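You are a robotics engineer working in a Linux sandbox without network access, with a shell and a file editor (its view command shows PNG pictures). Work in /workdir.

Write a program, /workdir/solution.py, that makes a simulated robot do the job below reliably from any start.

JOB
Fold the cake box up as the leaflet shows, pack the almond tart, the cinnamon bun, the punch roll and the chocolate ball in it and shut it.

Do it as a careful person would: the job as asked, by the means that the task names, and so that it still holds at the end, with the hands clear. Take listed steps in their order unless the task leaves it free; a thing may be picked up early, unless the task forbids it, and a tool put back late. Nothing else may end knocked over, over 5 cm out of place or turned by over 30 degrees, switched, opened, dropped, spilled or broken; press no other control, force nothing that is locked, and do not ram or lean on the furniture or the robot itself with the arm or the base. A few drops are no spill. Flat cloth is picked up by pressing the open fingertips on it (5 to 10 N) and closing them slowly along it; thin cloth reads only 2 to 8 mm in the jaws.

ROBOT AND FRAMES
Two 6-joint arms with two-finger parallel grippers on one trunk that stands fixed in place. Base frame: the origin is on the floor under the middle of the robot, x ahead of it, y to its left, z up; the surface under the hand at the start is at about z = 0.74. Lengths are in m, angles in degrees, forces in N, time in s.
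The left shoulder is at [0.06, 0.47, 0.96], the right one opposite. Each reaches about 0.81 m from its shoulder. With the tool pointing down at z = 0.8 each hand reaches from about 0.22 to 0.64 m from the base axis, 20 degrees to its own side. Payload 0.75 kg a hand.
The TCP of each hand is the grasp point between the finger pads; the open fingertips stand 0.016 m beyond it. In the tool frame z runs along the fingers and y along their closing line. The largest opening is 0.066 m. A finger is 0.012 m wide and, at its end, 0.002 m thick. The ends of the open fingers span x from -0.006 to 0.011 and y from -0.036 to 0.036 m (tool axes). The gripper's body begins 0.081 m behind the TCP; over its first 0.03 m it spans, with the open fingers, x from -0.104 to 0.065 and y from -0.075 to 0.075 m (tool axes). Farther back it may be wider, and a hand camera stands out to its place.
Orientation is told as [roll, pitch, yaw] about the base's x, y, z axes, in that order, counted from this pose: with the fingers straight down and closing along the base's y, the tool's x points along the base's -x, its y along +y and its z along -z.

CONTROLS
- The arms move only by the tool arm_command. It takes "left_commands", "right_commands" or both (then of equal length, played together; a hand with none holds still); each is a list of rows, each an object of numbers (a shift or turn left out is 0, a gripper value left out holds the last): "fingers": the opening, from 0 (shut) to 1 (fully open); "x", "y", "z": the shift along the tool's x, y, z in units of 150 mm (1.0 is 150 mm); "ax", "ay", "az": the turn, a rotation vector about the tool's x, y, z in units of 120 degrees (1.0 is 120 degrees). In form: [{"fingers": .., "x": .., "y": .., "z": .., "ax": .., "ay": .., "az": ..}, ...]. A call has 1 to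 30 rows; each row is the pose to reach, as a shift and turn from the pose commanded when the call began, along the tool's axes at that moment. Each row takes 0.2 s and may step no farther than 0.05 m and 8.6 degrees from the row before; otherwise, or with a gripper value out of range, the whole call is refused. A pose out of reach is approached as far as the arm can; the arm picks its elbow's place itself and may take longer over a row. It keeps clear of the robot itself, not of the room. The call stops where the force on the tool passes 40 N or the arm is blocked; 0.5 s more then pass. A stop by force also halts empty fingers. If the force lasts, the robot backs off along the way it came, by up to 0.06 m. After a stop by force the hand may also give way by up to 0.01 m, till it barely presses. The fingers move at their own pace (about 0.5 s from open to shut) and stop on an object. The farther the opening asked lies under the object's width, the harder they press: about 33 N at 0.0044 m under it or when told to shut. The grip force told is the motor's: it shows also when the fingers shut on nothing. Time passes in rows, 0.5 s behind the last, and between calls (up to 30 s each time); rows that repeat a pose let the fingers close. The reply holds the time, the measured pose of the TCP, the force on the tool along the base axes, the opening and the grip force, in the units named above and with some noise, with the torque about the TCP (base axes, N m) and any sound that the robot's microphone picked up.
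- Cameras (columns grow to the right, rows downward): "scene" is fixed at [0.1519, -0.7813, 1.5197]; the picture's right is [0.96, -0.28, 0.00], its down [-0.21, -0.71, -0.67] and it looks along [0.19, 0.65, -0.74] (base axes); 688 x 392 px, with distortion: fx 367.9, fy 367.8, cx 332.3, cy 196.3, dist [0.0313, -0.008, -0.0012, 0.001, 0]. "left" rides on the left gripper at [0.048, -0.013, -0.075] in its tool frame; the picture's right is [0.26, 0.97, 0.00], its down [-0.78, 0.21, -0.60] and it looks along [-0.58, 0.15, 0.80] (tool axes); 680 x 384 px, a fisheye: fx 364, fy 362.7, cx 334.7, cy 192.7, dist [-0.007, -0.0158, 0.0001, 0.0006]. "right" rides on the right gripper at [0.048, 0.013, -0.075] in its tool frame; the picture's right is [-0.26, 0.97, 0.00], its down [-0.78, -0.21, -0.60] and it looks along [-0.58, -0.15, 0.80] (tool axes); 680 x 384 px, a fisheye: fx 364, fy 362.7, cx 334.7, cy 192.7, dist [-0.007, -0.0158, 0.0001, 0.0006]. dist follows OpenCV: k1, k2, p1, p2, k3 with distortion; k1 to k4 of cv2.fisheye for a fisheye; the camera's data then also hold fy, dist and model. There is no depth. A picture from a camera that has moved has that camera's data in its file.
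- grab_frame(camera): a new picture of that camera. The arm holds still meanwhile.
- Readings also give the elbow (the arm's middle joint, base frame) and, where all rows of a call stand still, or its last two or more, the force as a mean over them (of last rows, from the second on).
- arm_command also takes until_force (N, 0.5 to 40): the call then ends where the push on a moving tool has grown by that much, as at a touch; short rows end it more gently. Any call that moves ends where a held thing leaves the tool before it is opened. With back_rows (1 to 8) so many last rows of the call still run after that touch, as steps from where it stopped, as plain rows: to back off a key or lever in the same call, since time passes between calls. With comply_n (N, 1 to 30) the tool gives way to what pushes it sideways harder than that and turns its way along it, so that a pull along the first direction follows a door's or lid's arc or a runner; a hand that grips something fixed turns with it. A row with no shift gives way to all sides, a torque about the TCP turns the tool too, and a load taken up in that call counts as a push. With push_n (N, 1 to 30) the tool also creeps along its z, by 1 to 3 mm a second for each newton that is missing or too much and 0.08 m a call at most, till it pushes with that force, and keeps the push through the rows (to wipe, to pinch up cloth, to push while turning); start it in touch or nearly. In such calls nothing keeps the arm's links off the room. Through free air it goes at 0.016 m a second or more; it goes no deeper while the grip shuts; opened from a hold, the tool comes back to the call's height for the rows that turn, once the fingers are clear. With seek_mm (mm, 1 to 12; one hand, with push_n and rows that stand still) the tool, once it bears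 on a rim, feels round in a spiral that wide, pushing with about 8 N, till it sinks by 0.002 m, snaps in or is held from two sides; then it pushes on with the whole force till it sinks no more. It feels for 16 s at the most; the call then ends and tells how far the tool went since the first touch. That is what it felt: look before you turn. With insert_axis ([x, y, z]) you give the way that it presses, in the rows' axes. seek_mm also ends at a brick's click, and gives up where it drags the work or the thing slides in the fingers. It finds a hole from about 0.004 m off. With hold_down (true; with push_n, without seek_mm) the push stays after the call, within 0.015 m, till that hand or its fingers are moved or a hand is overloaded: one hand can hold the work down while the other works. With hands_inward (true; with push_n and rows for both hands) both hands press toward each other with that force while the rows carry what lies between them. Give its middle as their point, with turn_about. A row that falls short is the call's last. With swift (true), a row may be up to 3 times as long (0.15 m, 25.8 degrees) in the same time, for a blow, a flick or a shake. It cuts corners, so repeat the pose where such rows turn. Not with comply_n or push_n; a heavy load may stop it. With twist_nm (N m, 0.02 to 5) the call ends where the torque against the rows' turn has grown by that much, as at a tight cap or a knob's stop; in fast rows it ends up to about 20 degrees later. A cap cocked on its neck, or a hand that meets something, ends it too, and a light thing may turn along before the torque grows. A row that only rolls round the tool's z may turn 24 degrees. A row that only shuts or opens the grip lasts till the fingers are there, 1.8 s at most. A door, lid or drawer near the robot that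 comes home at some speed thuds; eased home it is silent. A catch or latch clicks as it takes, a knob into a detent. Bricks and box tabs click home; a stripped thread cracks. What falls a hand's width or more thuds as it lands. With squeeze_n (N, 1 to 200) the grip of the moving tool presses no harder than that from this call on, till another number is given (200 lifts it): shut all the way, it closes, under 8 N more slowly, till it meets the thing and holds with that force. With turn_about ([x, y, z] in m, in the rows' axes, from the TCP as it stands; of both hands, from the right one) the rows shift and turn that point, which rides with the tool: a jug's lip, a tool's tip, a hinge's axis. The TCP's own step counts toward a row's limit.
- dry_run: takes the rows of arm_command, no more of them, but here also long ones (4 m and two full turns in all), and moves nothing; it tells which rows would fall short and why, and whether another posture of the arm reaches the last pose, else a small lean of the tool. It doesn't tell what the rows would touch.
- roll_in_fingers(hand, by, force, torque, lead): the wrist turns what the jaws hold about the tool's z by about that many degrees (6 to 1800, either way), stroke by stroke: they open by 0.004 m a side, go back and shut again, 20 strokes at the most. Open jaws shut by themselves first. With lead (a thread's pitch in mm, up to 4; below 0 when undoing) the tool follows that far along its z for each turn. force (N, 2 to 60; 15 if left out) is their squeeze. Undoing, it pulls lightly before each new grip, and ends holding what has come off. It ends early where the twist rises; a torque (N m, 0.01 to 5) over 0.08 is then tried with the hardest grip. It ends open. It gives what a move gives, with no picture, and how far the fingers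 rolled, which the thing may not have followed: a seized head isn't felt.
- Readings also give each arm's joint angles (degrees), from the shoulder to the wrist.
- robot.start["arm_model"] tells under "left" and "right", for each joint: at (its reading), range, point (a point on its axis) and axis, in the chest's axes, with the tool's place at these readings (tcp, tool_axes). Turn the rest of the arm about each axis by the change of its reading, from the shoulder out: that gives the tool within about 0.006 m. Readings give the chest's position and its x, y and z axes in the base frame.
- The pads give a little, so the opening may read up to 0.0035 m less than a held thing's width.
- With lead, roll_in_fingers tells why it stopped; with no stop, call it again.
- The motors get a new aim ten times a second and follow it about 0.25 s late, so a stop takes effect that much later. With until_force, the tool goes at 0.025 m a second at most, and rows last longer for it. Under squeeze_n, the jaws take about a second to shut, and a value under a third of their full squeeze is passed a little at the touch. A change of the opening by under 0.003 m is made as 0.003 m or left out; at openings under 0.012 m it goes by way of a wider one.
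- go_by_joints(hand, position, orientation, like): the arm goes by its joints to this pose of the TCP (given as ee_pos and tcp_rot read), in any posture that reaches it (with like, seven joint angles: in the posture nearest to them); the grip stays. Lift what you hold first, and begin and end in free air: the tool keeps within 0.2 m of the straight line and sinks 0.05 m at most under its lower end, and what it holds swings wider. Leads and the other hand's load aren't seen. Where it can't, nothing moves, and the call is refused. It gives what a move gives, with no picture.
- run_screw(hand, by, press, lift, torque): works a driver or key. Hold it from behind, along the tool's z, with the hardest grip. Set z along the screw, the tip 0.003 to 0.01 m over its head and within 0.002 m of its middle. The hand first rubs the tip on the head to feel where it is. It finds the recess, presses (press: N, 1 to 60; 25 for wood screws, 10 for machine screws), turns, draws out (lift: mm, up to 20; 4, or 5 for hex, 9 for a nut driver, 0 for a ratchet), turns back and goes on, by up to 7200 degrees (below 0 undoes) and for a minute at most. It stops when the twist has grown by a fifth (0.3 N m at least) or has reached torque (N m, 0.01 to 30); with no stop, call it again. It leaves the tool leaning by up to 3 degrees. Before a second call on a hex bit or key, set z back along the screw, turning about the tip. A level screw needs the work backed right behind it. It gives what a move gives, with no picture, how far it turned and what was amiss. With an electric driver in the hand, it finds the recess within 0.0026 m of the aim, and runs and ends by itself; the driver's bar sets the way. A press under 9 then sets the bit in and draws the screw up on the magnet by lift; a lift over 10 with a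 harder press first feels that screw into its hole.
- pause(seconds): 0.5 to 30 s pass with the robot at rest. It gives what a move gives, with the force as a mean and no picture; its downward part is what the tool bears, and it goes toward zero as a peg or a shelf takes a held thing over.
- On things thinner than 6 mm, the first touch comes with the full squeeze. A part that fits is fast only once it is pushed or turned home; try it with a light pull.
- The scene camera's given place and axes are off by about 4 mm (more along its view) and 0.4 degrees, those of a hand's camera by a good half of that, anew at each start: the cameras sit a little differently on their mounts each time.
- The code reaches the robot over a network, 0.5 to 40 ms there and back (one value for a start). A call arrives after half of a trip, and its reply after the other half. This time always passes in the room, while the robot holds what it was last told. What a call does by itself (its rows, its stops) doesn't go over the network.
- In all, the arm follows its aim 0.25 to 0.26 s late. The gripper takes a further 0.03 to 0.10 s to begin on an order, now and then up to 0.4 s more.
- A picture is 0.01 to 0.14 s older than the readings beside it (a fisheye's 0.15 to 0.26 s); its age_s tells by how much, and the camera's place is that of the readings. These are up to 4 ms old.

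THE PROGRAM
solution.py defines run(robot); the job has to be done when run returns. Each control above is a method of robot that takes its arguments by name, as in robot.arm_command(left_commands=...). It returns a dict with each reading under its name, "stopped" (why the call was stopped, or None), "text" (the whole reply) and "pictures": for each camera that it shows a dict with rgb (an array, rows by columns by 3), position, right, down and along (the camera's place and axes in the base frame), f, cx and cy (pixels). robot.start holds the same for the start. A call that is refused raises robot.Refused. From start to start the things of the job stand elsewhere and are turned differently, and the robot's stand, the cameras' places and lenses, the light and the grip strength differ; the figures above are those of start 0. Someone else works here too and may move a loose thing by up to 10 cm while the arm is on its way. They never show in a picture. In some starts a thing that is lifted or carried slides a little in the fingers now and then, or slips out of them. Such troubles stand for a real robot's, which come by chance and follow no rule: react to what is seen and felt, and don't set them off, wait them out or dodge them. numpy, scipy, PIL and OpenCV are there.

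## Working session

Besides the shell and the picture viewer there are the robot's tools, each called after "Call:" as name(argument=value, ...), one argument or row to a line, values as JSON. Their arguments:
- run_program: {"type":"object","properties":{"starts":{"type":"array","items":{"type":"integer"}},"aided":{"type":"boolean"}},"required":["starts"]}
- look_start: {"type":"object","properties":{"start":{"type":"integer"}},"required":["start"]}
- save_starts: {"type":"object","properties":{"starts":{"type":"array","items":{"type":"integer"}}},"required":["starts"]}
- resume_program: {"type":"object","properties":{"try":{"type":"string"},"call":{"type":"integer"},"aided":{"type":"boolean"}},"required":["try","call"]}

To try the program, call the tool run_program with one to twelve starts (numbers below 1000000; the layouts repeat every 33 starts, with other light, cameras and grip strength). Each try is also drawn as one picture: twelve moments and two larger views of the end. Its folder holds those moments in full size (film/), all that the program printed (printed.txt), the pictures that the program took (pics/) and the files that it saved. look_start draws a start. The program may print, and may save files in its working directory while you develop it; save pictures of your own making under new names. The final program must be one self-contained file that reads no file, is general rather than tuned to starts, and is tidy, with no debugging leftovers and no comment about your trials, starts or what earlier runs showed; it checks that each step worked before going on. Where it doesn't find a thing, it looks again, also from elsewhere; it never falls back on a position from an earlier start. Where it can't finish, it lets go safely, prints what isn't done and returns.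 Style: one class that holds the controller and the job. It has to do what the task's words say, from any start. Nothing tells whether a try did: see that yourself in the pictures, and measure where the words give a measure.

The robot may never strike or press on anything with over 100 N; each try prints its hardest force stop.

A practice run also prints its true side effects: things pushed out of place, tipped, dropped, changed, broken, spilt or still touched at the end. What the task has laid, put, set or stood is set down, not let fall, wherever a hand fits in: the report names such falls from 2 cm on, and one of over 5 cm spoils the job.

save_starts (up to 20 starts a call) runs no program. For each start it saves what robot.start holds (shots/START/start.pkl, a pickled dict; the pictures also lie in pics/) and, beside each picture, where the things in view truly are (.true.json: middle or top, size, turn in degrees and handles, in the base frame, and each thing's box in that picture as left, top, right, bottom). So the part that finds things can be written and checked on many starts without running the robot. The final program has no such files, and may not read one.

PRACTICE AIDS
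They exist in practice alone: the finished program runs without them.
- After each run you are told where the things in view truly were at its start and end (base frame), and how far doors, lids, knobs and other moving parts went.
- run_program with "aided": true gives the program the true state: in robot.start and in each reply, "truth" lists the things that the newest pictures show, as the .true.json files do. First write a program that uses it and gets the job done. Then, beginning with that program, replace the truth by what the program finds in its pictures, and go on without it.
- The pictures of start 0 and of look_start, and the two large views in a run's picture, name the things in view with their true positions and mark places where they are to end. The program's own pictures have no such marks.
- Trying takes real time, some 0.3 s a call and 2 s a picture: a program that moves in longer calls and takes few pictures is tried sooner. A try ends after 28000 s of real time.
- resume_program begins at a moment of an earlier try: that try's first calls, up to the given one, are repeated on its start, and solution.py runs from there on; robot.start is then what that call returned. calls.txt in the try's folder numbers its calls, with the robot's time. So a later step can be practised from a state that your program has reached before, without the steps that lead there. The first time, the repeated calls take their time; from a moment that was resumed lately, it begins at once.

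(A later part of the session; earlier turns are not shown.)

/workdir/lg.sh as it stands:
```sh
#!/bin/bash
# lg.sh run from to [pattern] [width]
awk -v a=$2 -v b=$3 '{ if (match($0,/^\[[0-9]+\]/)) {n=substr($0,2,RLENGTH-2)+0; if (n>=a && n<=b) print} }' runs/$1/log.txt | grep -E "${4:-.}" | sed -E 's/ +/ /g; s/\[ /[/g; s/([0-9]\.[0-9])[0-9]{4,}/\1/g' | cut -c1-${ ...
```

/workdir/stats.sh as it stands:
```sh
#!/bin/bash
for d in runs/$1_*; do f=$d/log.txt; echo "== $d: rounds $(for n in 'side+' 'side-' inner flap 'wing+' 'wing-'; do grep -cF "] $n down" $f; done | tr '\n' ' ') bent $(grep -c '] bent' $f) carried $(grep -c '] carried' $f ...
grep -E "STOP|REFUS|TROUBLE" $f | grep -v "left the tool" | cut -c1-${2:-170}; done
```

Call:
run_program(
  starts=[2,3,23,30],
  aided=true,
)

```text
start 2: the program ran to its end; ended at 296 s after 386 calls; force stops 0; side effects: none; picture: runs/091_start2/film.png
truly, at the start (base frame, m): cake box middle [0.383, -0.293, 0.741], turned 131.0 degrees; almond tart middle [0.511, -0.059, 0.752], turned -165.0 degrees; cake box inside top [0.383, -0.293, 0.742], turned 131.0 degrees; cinnamon bun middle [0.345, 0.038, 0.753], turned -76.0 degrees; punch roll middle [0.334, -0.075, 0.752], turned 93.0 degrees; chocolate ball middle [0.645, -0.131, 0.756], turned -16.0 degrees; cake box left side middle [0.456, -0.375, 0.741], turned to -0.0 degrees (shut 90.0, open 0.0); cake box front wall middle [0.469, -0.218, 0.741], turned to -0.0 degrees (shut 90.0, open 0.0); cake box leaflet middle [0.525, -0.481, 0.873], turned -136.0 degrees; cake box right side middle [0.311, -0.21, 0.741], turned to -0.0 degrees (shut 90.0, open 0.0); cake box back wall middle [0.298, -0.367, 0.741], turned to -0.0 degrees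 (shut 90.0, open 0.0); cake box wall top middle [0.49, -0.2, 0.741], turned to -0.0 degrees (shut 90.0, open 0.0); cake box left front ear middle [0.541, -0.3, 0.741], turned to -0.0 degrees (shut 90.0, open 0.0); cake box right front ear middle [0.397, -0.135, 0.741], turned to -0.0 degrees (shut 90.0, open 0.0); cake box left back ear middle [0.371, -0.449, 0.741], turned to 0.0 degrees (shut 90.0, open 0.0); cake box right back ear middle [0.227, -0.284, 0.741], turned to 0.0 degrees (shut 90.0, open 0.0)
truly, at the end (base frame, m): cake box middle [0.383, -0.293, 0.741], turned 131.0 degrees; almond tart middle [0.566, 0.135, 0.752], turned -165.0 degrees; cake box inside top [0.383, -0.293, 0.742], turned 131.0 degrees; cinnamon bun middle [0.617, 0.081, 0.753], turned -75.0 degrees; punch roll middle [0.505, 0.195, 0.753], turned 94.0 degrees; chocolate ball middle [0.508, 0.128, 0.756], turned -12.0 degrees; cake box back wall middle [0.298, -0.367, 0.741], turned to -0.0 degrees (shut 90.0, open 0.0); cake box left back ear middle [0.371, -0.449, 0.741], turned to 0.0 degrees (shut 90.0, open 0.0); cake box lid middle [0.216, -0.439, 0.741], turned to 0.0 degrees (shut 90.0, open 0.0); cake box leaflet middle [0.525, -0.481, 0.873], turned -136.0 degrees; cake box left lid wing middle [0.279, -0.518, 0.741], turned to 0.0 degrees (shut 90.0, open 0.0); cake box right back ear middle [0.227, -0.284, 0.741], turned to 0.0 degrees (shut 90.0, open 0.0); cake box left side middle [0.456, -0.375, 0.741], turned to -0.0 degrees (shut 90.0, open 0.0); cake box right lid wing middle [0.147, -0.366, 0.741], turned to 0.0 degrees (shut 90.0, open 0.0); cake box right side middle [0.311, -0.21, 0.741], turned to -0.0 degrees (shut 90.0, open 0.0); cake box lid flap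 middle [0.136, -0.509, 0.741], turned to 0.0 degrees (shut 90.0, open 0.0)
truly, parts that move: cake box left side turns from 90 (shut) to 0 (open) degrees: -0 at the start, -0 to -0 on the way, -0 at the end; cake box front wall turns from 90 (shut) to 0 (open) degrees: -0 at the start, -0 to -0 on the way, -0 at the end; cake box right side turns from 90 (shut) to 0 (open) degrees: -0 at the start, -0 to -0 on the way, -0 at the end; cake box back wall turns from 90 (shut) to 0 (open) degrees: -0 at the start, -0 to -0 on the way, -0 at the end; cake box wall top turns from 90 (shut) to 0 (open) degrees: -0 at the start, -0 to -0 on the way, -0 at the end; cake box left front ear turns from 90 (shut) to 0 (open) degrees: -0 at the start, -0 to -0 on the way, -0 at the end; cake box right front ear turns from 90 (shut) to 0 (open) degrees: -0 at the start, -0 to -0 on the way, -0 at the end; cake box left back ear turns from 90 (shut) to 0 (open) degrees: 0 at the start, 0 to 0 on the way, 0 at the end
TROUBLE in prepare the chocolate ball stays in the way call 384
checkpoints real 323

start 3: the program ran to its end; ended at 1371 s after 1091 calls; force stops 2, the hardest at 49 N; side effects: none; picture: runs/091_start3/film.png
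truly, at the start (base frame, m): cake box middle [0.319, -0.183, 0.741], turned 137.0 degrees; almond tart middle [0.658, -0.099, 0.752], turned -138.0 degrees; cake box inside top [0.318, -0.183, 0.742], turned 137.0 degrees; cinnamon bun middle [0.52, -0.003, 0.753], turned 117.0 degrees; punch roll middle [0.492, 0.069, 0.752], turned -145.0 degrees; chocolate ball middle [0.556, -0.103, 0.756], turned -136.0 degrees; cake box leaflet middle [0.493, -0.472, 0.873], turned -126.0 degrees; cake box left side middle [0.399, -0.257, 0.741], turned to -0.0 degrees (shut 90.0, open 0.0); cake box left front ear middle [0.476, -0.174, 0.741], turned to -0.0 degrees (shut 90.0, open 0.0); cake box left back ear middle [0.322, -0.339, 0.741], turned to 0.0 degrees (shut 90.0, open 0.0); cake box right front ear middle [0.317, -0.025, 0.741], turned to -0.0 degrees (shut 90.0, open 0.0); cake box front wall middle [0.396, -0.1, 0.741], turned to -0.0 degrees (shut 90.0, open 0.0); cake box back wall middle [0.241, -0.265, 0.741], turned to -0.0 degrees (shut 90.0, open 0.0); cake box wall top middle [0.415, -0.079, 0.741], turned to -0.0 degrees (shut 90.0, open 0.0); cake box right side middle [0.239, -0.108, 0.741], turned to -0.0 degrees (shut 90.0, open 0.0); cake box inner wall middle [0.434, -0.059, 0.741], turned to -0.0 degrees (shut 90.0, open 0.0)
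truly, at the end (base frame, m): cake box middle [0.403, 0.008, 0.741], turned 153.0 degrees; almond tart middle [0.57, 0.24, 0.752], turned -138.0 degrees; cake box inside top [0.403, 0.007, 0.742], turned 153.0 degrees; cinnamon bun middle [0.584, 0.118, 0.753], turned 117.0 degrees; punch roll middle [0.521, 0.179, 0.753], turned -144.0 degrees; chocolate ball middle [0.59, 0.181, 0.756], turned -134.0 degrees; cake box leaflet middle [0.493, -0.472, 0.873], turned -126.0 degrees; cake box lid flap middle [0.258, -0.275, 0.759], turned to 56.4 degrees (shut 90.0, open 0.0); cake box left lid wing middle [0.371, -0.23, 0.762], turned to 90.0 degrees (shut 90.0, open 0.0); cake box lid middle [0.302, -0.19, 0.741], turned to 0.0 degrees (shut 90.0, open 0.0); cake box right lid wing middle [0.229, -0.157, 0.762], turned to 89.0 degrees (shut 90.0, open 0.0); cake box right front ear middle [0.394, 0.108, 0.766], turned to 89.6 degrees (shut 90.0, open 0.0); cake box wall top middle [0.442, 0.084, 0.793], turned to 85.9 degrees (shut 90.0, open 0.0); cake box left back ear middle [0.415, -0.092, 0.767], turned to 91.7 degrees (shut 90.0, open 0.0); cake box back wall middle [0.352, -0.093, 0.741], turned to -0.0 degrees (shut 90.0, open 0.0); cake box front wall middle [0.443, 0.086, 0.767], turned to 89.5 degrees (shut 90.0, open 0.0)
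truly, parts that move: cake box left side turns from 90 (shut) to 0 (open) degrees: -0 at the start, -0 to 153.6 on the way, 90.1 at the end; cake box left front ear turns from 90 (shut) to 0 (open) degrees: -0 at the start, -27.6 to 152.8 on the way, 89.6 at the end; cake box left back ear turns from 90 (shut) to 0 (open) degrees: 0 at the start, -27.7 to 172 on the way, 91.7 at the end; cake box right front ear turns from 90 (shut) to 0 (open) degrees: -0 at the start, -30.5 to 151.5 on the way, 89.6 at the end; cake box front wall turns from 90 (shut) to 0 (open) degrees: -0 at the start, -0.1 to 90.5 on the way, 89.5 at the end; cake box back wall turns from 90 (shut) to 0 (open) degrees: -0 at the start, -2 to 2 on the way, -0 at the end; cake box wall top turns from 90 (shut) to 0 (open) degrees: -0 at the start, -2.1 to 89.4 on the way, 85.9 at the end; cake box right side turns from 90 (shut) to 0 (open) degrees: -0 at the start, -0 to 154.8 on the way, 91.3 at the end
TROUBLE in fold_back_wall a place is out of reach call 1087
checkpoints 267 501 542 747 783 1069 real 1667

start 23: the program ran to its end; ended at 1118 s after 876 calls; force stops 2, the hardest at 49 N; side effects: none; picture: runs/091_start23/film.png
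truly, at the start (base frame, m): cake box middle [0.309, -0.1, 0.741], turned 127.0 degrees; almond tart middle [0.516, 0.062, 0.752], turned 40.0 degrees; cake box inside top [0.308, -0.101, 0.742], turned 127.0 degrees; cinnamon bun middle [0.685, 0.146, 0.753], turned -47.0 degrees; punch roll middle [0.557, 0.194, 0.752], turned -79.0 degrees; chocolate ball middle [0.599, 0.107, 0.756], turned 108.0 degrees; cake box front wall middle [0.4, -0.033, 0.741], turned to -0.0 degrees (shut 90.0, open 0.0); cake box left side middle [0.375, -0.188, 0.741], turned to -0.0 degrees (shut 90.0, open 0.0); cake box wall top middle [0.423, -0.016, 0.741], turned to -0.0 degrees (shut 90.0, open 0.0); cake box right side middle [0.244, -0.013, 0.741], turned to -0.0 degrees (shut 90.0, open 0.0); cake box right front ear middle [0.336, 0.055, 0.741], turned to -0.0 degrees (shut 90.0, open 0.0); cake box left front ear middle [0.466, -0.12, 0.741], turned to -0.0 degrees (shut 90.0, open 0.0); cake box back wall middle [0.219, -0.168, 0.741], turned to -0.0 degrees (shut 90.0, open 0.0); cake box inner wall middle [0.445, 0.001, 0.741], turned to -0.0 degrees (shut 90.0, open 0.0); cake box left back ear middle [0.284, -0.255, 0.741], turned to 0.0 degrees (shut 90.0, open 0.0); cake box right back ear middle [0.154, -0.08, 0.741], turned to 0.0 degrees (shut 90.0, open 0.0)
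truly, at the end (base frame, m): cake box middle [0.463, 0.003, 0.741], turned 144.0 degrees; almond tart middle [0.567, 0.29, 0.752], turned 43.0 degrees; cake box inside top [0.462, 0.002, 0.742], turned 144.0 degrees; cinnamon bun middle [0.51, 0.206, 0.753], turned -47.0 degrees; punch roll middle [0.557, 0.194, 0.752], turned -79.0 degrees; chocolate ball middle [0.599, 0.107, 0.756], turned 108.0 degrees; cake box lid flap middle [0.274, -0.254, 0.759], turned to 55.3 degrees (shut 90.0, open 0.0); cake box leaflet middle [0.556, -0.344, 0.873], turned -145.0 degrees; cake box left lid wing middle [0.41, -0.239, 0.741], turned to 0.4 degrees (shut 90.0, open 0.0); cake box lid middle [0.331, -0.177, 0.741], turned to 0.0 degrees (shut 90.0, open 0.0); cake box right lid wing middle [0.248, -0.12, 0.741], turned to 0.6 degrees (shut 90.0, open 0.0); cake box left back ear middle [0.458, -0.097, 0.766], turned to 92.6 degrees (shut 90.0, open 0.0); cake box back wall middle [0.396, -0.088, 0.741], turned to -0.0 degrees (shut 90.0, open 0.0); cake box right front ear middle [0.47, 0.103, 0.766], turned to 89.6 degrees (shut 90.0, open 0.0)
truly, parts that move: cake box front wall turns from 90 (shut) to 0 (open) degrees: -0 at the start, -0.1 to 91 on the way, 89.5 at the end; cake box left side turns from 90 (shut) to 0 (open) degrees: -0 at the start, -0 to 155.4 on the way, 90.6 at the end; cake box wall top turns from 90 (shut) to 0 (open) degrees: -0 at the start, -2.5 to 88.8 on the way, 86.7 at the end; cake box right side turns from 90 (shut) to 0 (open) degrees: -0 at the start, -0 to 152.9 on the way, 91 at the end; cake box right front ear turns from 90 (shut) to 0 (open) degrees: -0 at the start, -26 to 153.4 on the way, 89.6 at the end; cake box left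 front ear turns from 90 (shut) to 0 (open) degrees: -0 at the start, -32.2 to 151.8 on the way, 89.6 at the end; cake box back wall turns from 90 (shut) to 0 (open) degrees: -0 at the start, -2.4 to 1.5 on the way, -0 at the end; cake box inner wall turns from 90 (shut) to 0 (open) degrees: -0 at the start, -0 to 127.7 on the way, 92.5 at the end
TROUBLE in fold_lid_flaps the wing+ does not come up call 874
checkpoints 192 430 471 667 703 real 1493

start 30: the program ran to its end; ended at 1202 s after 935 calls; force stops 2, the hardest at 47 N; side effects: none; picture: runs/091_start30/film.png
truly, at the start (base frame, m): cake box middle [0.333, -0.13, 0.741], turned 138.0 degrees; almond tart middle [0.466, -0.026, 0.754], turned -95.0 degrees; cake box inside top [0.332, -0.131, 0.742], turned 138.0 degrees; cinnamon bun middle [0.573, -0.009, 0.753], turned -43.0 degrees; punch roll middle [0.678, 0.13, 0.752], turned 117.0 degrees; chocolate ball middle [0.542, 0.1, 0.756], turned -70.0 degrees; cake box right front ear middle [0.328, 0.028, 0.741], turned to -0.0 degrees (shut 90.0, open 0.0); cake box inner wall middle [0.447, -0.004, 0.741], turned to 0.0 degrees (shut 90.0, open 0.0); cake box wall top middle [0.428, -0.025, 0.741], turned to 0.0 degrees (shut 90.0, open 0.0); cake box front wall middle [0.409, -0.046, 0.741], turned to -0.0 degrees (shut 90.0, open 0.0); cake box right side middle [0.252, -0.056, 0.741], turned to -0.0 degrees (shut 90.0, open 0.0); cake box left side middle [0.414, -0.203, 0.741], turned to 0.0 degrees (shut 90.0, open 0.0); cake box back wall middle [0.257, -0.214, 0.741], turned to -0.0 degrees (shut 90.0, open 0.0); cake box right back ear middle [0.176, -0.14, 0.741], turned to 0.0 degrees (shut 90.0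, open 0.0); cake box left front ear middle [0.49, -0.118, 0.741], turned to 0.0 degrees (shut 90.0, open 0.0); cake box left back ear middle [0.338, -0.286, 0.741], turned to 0.0 degrees (shut 90.0, open 0.0)
truly, at the end (base frame, m): cake box middle [0.472, 0.005, 0.741], turned 144.0 degrees; almond tart middle [0.486, 0.211, 0.752], turned -96.0 degrees; cake box inside top [0.471, 0.004, 0.742], turned 144.0 degrees; cinnamon bun middle [0.549, 0.172, 0.753], turned -44.0 degrees; punch roll middle [0.573, 0.248, 0.752], turned 123.0 degrees; chocolate ball middle [0.58, 0.123, 0.756], turned -71.0 degrees; cake box lid flap middle [0.286, -0.253, 0.759], turned to 55.2 degrees (shut 90.0, open 0.0); cake box leaflet middle [0.557, -0.322, 0.873], turned -135.0 degrees; cake box left lid wing middle [0.421, -0.237, 0.741], turned to 0.5 degrees (shut 90.0, open 0.0); cake box lid middle [0.342, -0.176, 0.741], turned to 0.1 degrees (shut 90.0, open 0.0); cake box right lid wing middle [0.274, -0.132, 0.762], turned to 88.5 degrees (shut 90.0, open 0.0); cake box right front ear middle [0.477, 0.106, 0.766], turned to 89.6 degrees (shut 90.0, open 0.0); cake box left back ear middle [0.468, -0.095, 0.766], turned to 92.2 degrees (shut 90.0, open 0.0)
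truly, parts that move: cake box right front ear turns from 90 (shut) to 0 (open) degrees: -0 at the start, -29.9 to 159 on the way, 89.6 at the end; cake box inner wall turns from 90 (shut) to 0 (open) degrees: 0 at the start, -0.1 to 127 on the way, 92.1 at the end; cake box wall top turns from 90 (shut) to 0 (open) degrees: 0 at the start, -2.6 to 88.8 on the way, 87.1 at the end; cake box front wall turns from 90 (shut) to 0 (open) degrees: -0 at the start, -0.1 to 90.5 on the way, 89.5 at the end; cake box right side turns from 90 (shut) to 0 (open) degrees: -0 at the start, -0 to 154.6 on the way, 90.6 at the end; cake box left side turns from 90 (shut) to 0 (open) degrees: 0 at the start, 0 to 154.3 on the way, 90.6 at the end; cake box back wall turns from 90 (shut) to 0 (open) degrees: -0 at the start, -2.7 to 2.4 on the way, -0.1 at the end; cake box right back ear turns from 90 (shut) to 0 (open) degrees: 0 at the start, -30.3 to 172 on the way, 92.6 at the end
TROUBLE in fold_lid_flaps a place is out of reach call 933
checkpoints 241 479 520 723 757 real 1547
```

```bash
cd /workdir && ./stats.sh 091 200; grep -E "NEAR|SINGULAR" runs/091_*/log.txt | awk '{print $1,$2,$3,$4,$5,$6,$7,$8}' | cut -c10- | awk -F'[][]' '{k=$1 int($2/25); if(!(k in s)){s[k]=1;print}}'; ./lg.sh 091_start23 735 800 . 170 | head -60
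```

```text
== runs/091_start2: rounds 0 0 0 0 0 0  bent 0 carried 0 rolls 0 ridge 0 swept 0 grips 30 aside 10 lid 0 lowsee 
TROUBLE the chocolate ball stays in the way
== runs/091_start23: rounds 4 4 5 3 0 0  bent 4 carried 5 rolls 1 ridge 3 swept 2 grips 7 aside 4 lid 0 lowsee [471]0.78 [474]0.67 [503]0.56 [530]0.68 [556]0.71 [598]0.75 [607]0.70 
[168] STOP out of reach, approached as far as the arm can: row 9 (row 9: the arm can't take that pose from this posture; short by 0.018 m and 0.0 degrees): tips [ 142.9 -373.6   46. ] [ 122.3 -327.7  
[551] STOP stopped in row 6 (right hand): the force on the tool passed its limit at 48 N (the readings are from after the stop); the commanded pose is now the me: tips [  -2.8 -179.8   44.6] [  -6.  -
[594] STOP stopped in row 16 (right hand): the force on the tool passed its limit at 49 N (the readings are from after the stop); the commanded pose is now the m: tips [  -3.7 -148.8   26.4] [  -4.6 -
[792] STOP out of reach, approached as far as the arm can: row 3 (row 3: the arm would meet the robot's body; short by 0.005 m and 0.0 degrees): tips [125.8 234.6  11. ] [ 70.5 234.7  11.9] op 55.4 g 
[801] STOP out of reach, approached as far as the arm can: row 3 (row 3: the arm would meet the robot's body; short by 0.005 m and 0.0 degrees): tips [125.2 234.9  11.4] [ 70.2 235.   12.9] op 55.0 g 
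[810] STOP out of reach, approached as far as the arm can: row 3 (row 3: the arm would meet the robot's body; short by 0.006 m and 0.0 degrees): tips [125.9 234.3  11.5] [ 70.1 234.6  12.3] op 55.8 g 
[819] STOP out of reach, approached as far as the arm can: row 3 (row 3: the arm would meet the robot's body; short by 0.005 m and 0.0 degrees): tips [127.1 235.3  10.9] [ 71.3 235.5  12.2] op 55.8 g 
[828] STOP out of reach, approached as far as the arm can: row 3 (row 3: the arm would meet the robot's body; short by 0.007 m and 0.0 degrees): tips [126.4 235.7  11.7] [ 71.1 235.8  13.3] op 55.4 g 
[837] STOP out of reach, approached as far as the arm can: row 3 (row 3: the arm would meet the robot's body; short by 0.005 m and 0.0 degrees): tips [125.7 235.4   9.4] [ 69.9 235.4  10.4] op 55.8 g 
[846] STOP out of reach, approached as far as the arm can: row 3 (row 3: the arm would meet the robot's body; short by 0.004 m and 0.0 degrees): tips [126.8 234.5  11.3] [ 71.  234.7  12.6] op 55.8 g 
[855] STOP out of reach, approached as far as the arm can: row 3 (row 3: the arm would meet the robot's body; short by 0.007 m and 0.0 degrees): tips [125.4 233.2  11.2] [ 69.6 233.7  12.5] op 55.8 g 
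[864] STOP out of reach, approached as far as the arm can: row 3 (row 3: the arm would meet the robot's body; short by 0.005 m and 0.0 degrees): tips [127.3 234.7  12.1] [ 71.5 235.   12.8] op 55.8 g 
[873] STOP out of reach, approached as far as the arm can: row 3 (row 3: the arm would meet the robot's body; short by 0.005 m and 0.0 degrees): tips [125.4 234.   11.6] [ 69.6 234.1  12.8] op 55.8 g 
TROUBLE the wing+ does not come up
== runs/091_start3: rounds 5 3 5 3 3 3  bent 6 carried 7 rolls 1 ridge 3 swept 2 grips 18 aside 6 lid 0 lowsee [481]0.77 [584]0.71 [672]0.23 [686]0.72 [744]0.59 
[557] STOP out of reach, approached as far as the arm can: row 2 (row 2: joint 2 at its end (1 is at the shoulder); short by 0.003 m and 1.0 degrees): tips [  -0.8 -201.8    2.6] [  -0.9 -136.5    3.5
[579] STOP stopped in row 7 (right hand): the force on the tool passed its limit at 49 N (the readings are from after the stop); the commanded pose is now the me: tips [   3.9 -180.1   47.8] [   4.7 -
[667] STOP stopped in row 15 (right hand): the force on the tool passed its limit at 46 N (the readings are from after the stop); the commanded pose is now the m: tips [  -2.4 -144.    21.2] [  -2.7 -
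[879] STOP out of reach, approached as far as the arm can: row 1 (row 1: the arm would meet the robot's body; short by 0.004 m and 0.0 degrees): tips [128.4 240.6   0.9] [ 73.3 240.9   2.1] op 55.1 g 
TROUBLE a place is out of reach
== runs/091_start30: rounds 5 3 5 3 3 0  bent 6 carried 4 rolls 1 ridge 3 swept 2 grips 13 aside 5 lid 0 lowsee [605]0.75 
[73] STOP out of reach, approached as far as the arm can: row 9 (row 9: the arm can't take that pose from this posture; short by 0.011 m and 0.0 degrees): tips [  80.7 -387.2   51. ] [  85.9 -367.8   
[74] STOP out of reach, approached as far as the arm can: row 1 (row 1: the arm can't take that pose from this posture; short by 0.009 m and 0.0 degrees): tips [  81.3 -387.1   49.2] [  86.5 -367.6   
[533] STOP out of reach, approached as far as the arm can: row 3 (row 3: joint 2 at its end (1 is at the shoulder); short by 0.006 m and 1.0 degrees): tips [  -1.  -200.7    3.7] [  -0.9 -134.7    4.5
[578] STOP stopped in row 7 (right hand): the force on the tool passed its limit at 46 N (the readings are from after the stop); the commanded pose is now the me: tips [  -1.  -173.5   57.1] [  -2.8 -
[644] STOP stopped in row 16 (right hand): the force on the tool passed its limit at 47 N (the readings are from after the stop); the commanded pose is now the m: tips [   1.5 -146.2   25.1] [   0.4 -
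TROUBLE a place is out of reach
start2/log.txt:[162] SINGULAR left 8 0   
start23/log.txt:[167] SINGULAR left 2 -87   
start23/log.txt:[593] NEAR leaflet right (24, -104.0, -28.0, -150.0)
start23/log.txt:[600] NEAR leaflet right (21, 4.0, -36.0, 16.0)
start30/log.txt:[72] SINGULAR left 1 23   
start30/log.txt:[75] SINGULAR left 1 10   
start30/log.txt:[379] NEAR leaflet right (18, 4.0, -36.0, 16.0)
start30/log.txt:[401] NEAR leaflet right (21, 4.0, -36.0, 16.0)
start30/log.txt:[428] NEAR leaflet right (25, 22.0, -75.0, -72.0)
start30/log.txt:[554] NEAR leaflet right (24, -104.0, -28.0, -150.0)
start30/log.txt:[575] NEAR leaflet right (28, -104.0, -28.0, -150.0)
start30/log.txt:[612] NEAR leaflet right (27, -104.0, -28.0, -81.0)
start30/log.txt:[636] NEAR leaflet right (27, -104.0, -28.0, -81.0)
[735] flap rolled: in (-9.7, 4.5) out (28.1, 32.8) op 47.2 g 6.7 F 14,26 | 43.8
[736] flap rolled: in (-10.1, 4.9) out (21.6, 38.3) op 46.0 g 7.4 F 16,22 | 54.6
[744] see right 0.98 box [458.9 -5.6 143.7] err [3.8 2.3 0.3] {'flap': (25, 24)} [96.0, 114.4, 120.4, 118.0, 110.0, 53.2, -10.0]
[754] flap down: in (-14.6, 4.2) out (40.4, 3.8) op 55.0 g 0.1 F 7,28 | 24.1
[755] flap closed: in (-14.4, 4.4) out (35.1, 4.2) op 49.5 g 3.3 F 9,24 | 24.6
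[756] flap closed: in (-14.5, 4.3) out (35.0, 4.4) op 49.5 g 10.1 F 6,24 | 25.1
[757] flap rolled: in (-14.6, 4.4) out (31.6, 15.7) op 47.6 g 4.6 F 12,26 | 42.8
[758] flap rolled: in (-14.7, 4.5) out (25.8, 23.9) op 44.9 g 3.8 F 14,27 | 58.2
[759] flap rolled: in (-15.1, 4.7) out (15.0, 26.4) op 37.1 g 0.1 F 12,18 | 81.7
[760] flap rolled: in (-15.3, 4.6) out (8.1, 28.0) op 33.1 g 0.0 F 17,24 | 95.8
[768] see right 0.86 box [461.8 -0.6 144. ] err [2.9 2.1 0.3] {'flap': (50, 50)} [-12.8, -18.8, 47.6, 93.6, 95.2, 95.2, 91.2]
[775] flap down: in (-9.1, 4.2) out (33.0, 4.1) op 42.1 g 0.1 F 3,24 | 49.5
[776] flap slid: in (-9.6, 4.2) out (2.1, 4.2) op 11.7 g 0.1 F 7,26 | 78.0
[777] flap rolled: in (-9.9, 4.2) out (3.4, 7.6) op 13.7 g 0.1 F 8,23 | 89.2
[778] flap rolled: in (-10.3, 4.5) out (-2.2, 8.6) op 9.0 g 0.1 F 8,20 | 106.9
[779] flap rolled: in (-9.7, 4.3) out (0.4, 4.9) op 10.1 g 0.0 F 1,18 | 83.3
[785] see right 0.88 box [466.1 5.5 144. ] err [3. 2.5 0.3] {'flap': (56, 55)} [-22.8, -22.8, -18.8, 85.2, 89.2, 89.2, 89.2]
[788] see right 0.96 box [466.3 4.7 144. ] err [3.2 1.7 0.3] {'wing+': (3, 1)} 
[791] see right 0.83 box [466.7 4.3 143.7] err [3.6 1.3 -0. ] {} 
[792] STOP out of reach, approached as far as the arm can: row 3 (row 3: the arm would meet the robot's body; short by 0.005 m and 0.0 degrees): tips [125.8 234.6 11. ] [
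[797] see right 0.98 box [466. 5. 144.] err [2.9 2.1 0.3] {'wing+': (3, 1)} [338.8, 334.8, 322.8, 254.8, 244.8, 230.8, 222.8]
[800] see right 0.86 box [466.5 4.5 143.7] err [3.4 1.6 0. ] {} 
```

```bash
cd /workdir && ./lg.sh 091_start23 471 612 . 190 | grep -v " see " | cut -c1-190; ./lg.sh 091_start23 551 551 STOP 400;./lg.sh 091_start23 594 594 STOP 400
```

```text
[488] inner down: in (-3.2, 5.6) out (62.7, 4.3) op 65.9 g 0.1 F -15,26 | -0.0 0.5 -0.0
[489] inner squeeze: in (-3.3, 5.6) out (57.2, 4.5) op 60.5 g 5.9 F -0,25 | -0.1 0.7 -0.0
[490] inner squeeze: in (-3.1, 5.6) out (57.0, 4.5) op 60.1 g 12.3 F -6,25 | -0.1 0.7 -0.0
[491] inner rolled: in (-4.4, 6.0) out (53.4, 20.9) op 59.7 g 7.5 F 8,23 | -0.1 9.1 9.7
[492] inner rolled: in (-5.0, 6.2) out (47.4, 32.0) op 58.5 g 6.5 F 7,22 | -0.1 14.1 18.7
[493] inner rolled: in (3.1, 8.1) out (42.8, 37.6) op 49.5 g 4.1 F 11,24 | 0.1 14.0 26.9
[494] STOP stopped in row 3 (right hand): the held thing left the tool; the commanded pose is now the measured one: tips [-2.2 -182.8 41.1] [-1.3 -147.3 11.2] op 46.4 g 0.0 F [-0. 2. 3.] | b
[495] inner rolled: in (9.1, 19.0) out (39.8, 51.8) op 44.9 g 0.0 F 10,36 | 1.9 -0.8 11.2
[515] inner down: in (-8.3, 5.6) out (57.6, 5.5) op 65.9 g 0.0 F -13,24 | -0.0 0.4 10.9
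[516] inner closed: in (-8.3, 5.6) out (56.1, 5.3) op 64.4 g 3.2 F -2,23 | -0.0 0.4 10.9
[517] inner closed: in (-8.5, 5.4) out (55.5, 5.6) op 64.0 g 7.8 F 2,22 | -0.0 0.5 11.5
[518] inner rolled: in (-9.5, 6.1) out (51.5, 21.0) op 62.8 g 5.6 F 2,26 | -0.1 6.4 23.1
[519] inner rolled: in (-10.0, 6.4) out (44.4, 32.8) op 60.5 g 3.7 F 2,23 | -0.1 11.3 34.1
[520] inner rolled: in (-7.3, 8.2) out (36.6, 40.7) op 54.6 g 2.2 F 4,24 | 0.1 12.1 46.4
[521] STOP stopped in row 1 (right hand): the held thing left the tool; the commanded pose is now the measured one: tips [-4.8 -176.8 41.5] [-5.8 -136.5 10.1] op 51.1 g 1.6 F [-1. -1. 2.] | 
[522] inner rolled: in (-0.3, 20.4) out (33.8, 56.8) op 49.9 g 0.1 F 3,38 | 2.3 -0.4 21.8
[542] inner down: in (-6.4, 5.6) out (59.5, 5.4) op 65.9 g 0.3 F -10,26 | -0.0 0.4 21.8
[543] inner closed: in (-6.7, 5.5) out (54.9, 5.8) op 61.6 g 1.1 F 7,25 | -0.1 0.5 21.8
[544] inner closed: in (-6.8, 5.5) out (52.1, 5.7) op 58.9 g 2.6 F 6,25 | -0.1 0.8 21.8
[545] inner closed: in (-6.7, 5.5) out (51.4, 6.1) op 58.1 g 8.0 F 7,24 | -0.1 0.8 22.2
[546] inner rolled: in (-7.4, 5.9) out (47.1, 19.6) op 56.2 g 4.1 F 4,26 | -0.1 4.1 36.8
[547] inner rolled: in (-8.3, 6.4) out (39.6, 30.1) op 53.4 g 5.2 F 4,23 | -0.1 7.3 49.8
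[548] STOP stopped in row 7 (right hand): the held thing left the tool; the commanded pose is now the measured one: tips [-5. -172.8 36.5] [-6.1 -136.7 9.3] op 45.2 g 2.0 F [-1. 0. 4.] | box
[549] STOP stopped in row 1 (right hand): the held thing left the tool; the commanded pose is now the measured one: tips [-5.8 -182.1 35.3] [-6.9 -146.1 8.4] op 44.9 g 0.5 F [-2. -1. 1.] | b
[550] inner rolled: in (4.1, 7.8) out (39.7, 34.4) op 44.5 g 0.1 F 3,24 | 0.1 7.0 51.6
[551] STOP stopped in row 6 (right hand): the force on the tool passed its limit at 48 N (the readings are from after the stop); the commanded pose is now the me: tips [-2.8 -179.8 44.6] [-6
[564] inner down: in (-9.7, 5.9) out (56.2, 5.8) op 65.9 g 0.1 F 6,22 | -0.0 0.5 30.2
[565] inner closed: in (-9.6, 5.6) out (49.3, 5.4) op 58.9 g 2.0 F 5,24 | -0.0 0.5 30.2
[566] inner closed: in (-9.8, 5.6) out (47.5, 5.8) op 57.3 g 5.4 F 7,24 | -0.0 0.6 30.9
[567] inner rolled: in (-10.6, 6.1) out (39.4, 18.3) op 51.5 g 4.1 F 3,24 | -0.1 4.5 50.8
[568] inner rolled: in (-11.3, 6.2) out (30.1, 26.2) op 46.0 g 2.7 F 1,24 | -0.1 6.8 66.7
[569] STOP stopped in row 4 (right hand): the held thing left the tool; the commanded pose is now the measured one: tips [-2. -168.8 29.1] [-2.6 -130.1 6.3] op 44.9 g 0.0 F [-1. -1. 2.] | bo
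[570] inner rolled: in (-7.7, 7.9) out (25.7, 32.8) op 41.7 g 0.1 F 11,23 | 1.2 10.0 72.1
[571] inner rolled: in (-1.3, 20.5) out (26.5, 50.6) op 41.0 g 0.1 F 12,37 | 7.2 7.1 61.6
[588] inner down: in (-6.8, 5.5) out (55.6, 5.7) op 62.4 g 0.0 F -9,24 | -0.0 0.4 37.9
[589] inner closed: in (-7.1, 5.6) out (46.7, 5.9) op 53.8 g 0.6 F 6,26 | -0.0 0.5 37.8
[590] inner closed: in (-6.9, 5.8) out (44.2, 6.2) op 51.1 g 1.7 F 6,26 | -0.1 1.1 38.1
[591] inner closed: in (-7.0, 5.6) out (41.4, 6.1) op 48.4 g 2.8 F 5,27 | -0.1 2.1 41.6
[592] inner slid: in (-7.1, 5.7) out (10.1, 5.9) op 17.2 g 2.6 F 4,26 | -0.1 9.8 72.2
[593] inner rolled: in (-8.4, 5.9) out (4.3, 11.0) op 13.7 g 0.5 F -3,27 | -0.1 11.9 98.3
[593] NEAR leaflet right (24, -104.0, -28.0, -150.0)
[594] STOP stopped in row 16 (right hand): the force on the tool passed its limit at 49 N (the readings are from after the stop); the commanded pose is now the m: tips [-3.7 -148.8 26.4] [-4
[599] NEAR leaflet right (21, 4.0, -36.0, 16.0)
[600] NEAR leaflet right (21, 4.0, -36.0, 16.0)
[601] pinched: tips [-86. 36.5 36.1] [-87.2 36.5 36.1] op 1.2 g 20.0 F [-0. -1. 2.] | box [331.8 -212.6 136.5] 0 side+ 81 side- 89 ear+ 79 ear- 79 heel+ 7 heel- -14
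[601] NEAR leaflet right (27, 4.0, -36.0, 16.0)
[602] carried: tips [-85.9 36. 36.3] [-87.1 36. 36.2] op 1.2 g 19.8 F [0. 8. 2.] | box [356.8 -52.1 136.4] 0 side+ 81 side- 89 ear+ 79 ear- 79 heel- -14
[551] STOP stopped in row 6 (right hand): the force on the tool passed its limit at 48 N (the readings are from after the stop); the commanded pose is now the me: tips [-2.8 -179.8 44.6] [-6. -146.2 13.4] op 46.0 g 0.1 F [-0. 0. 4.] | box [330.1 -202.9 141.4] 0 front 5 top 5 inner 47 side+ 80 side- 92 ear+ 79 ear- 113 heel- -15
[594] STOP stopped in row 16 (right hand): the force on the tool passed its limit at 49 N (the readings are from after the stop); the commanded pose is now the m: tips [-3.7 -148.8 26.4] [-4.6 -141. 18.2] op 11.3 g 0.1 F [1. 1. 2.] | box [330.9 -210. 139.5] 0 front 10 top 7 inner 102 side+ 81 side- 92 ear+ 79 ear- 124 heel- -15
```

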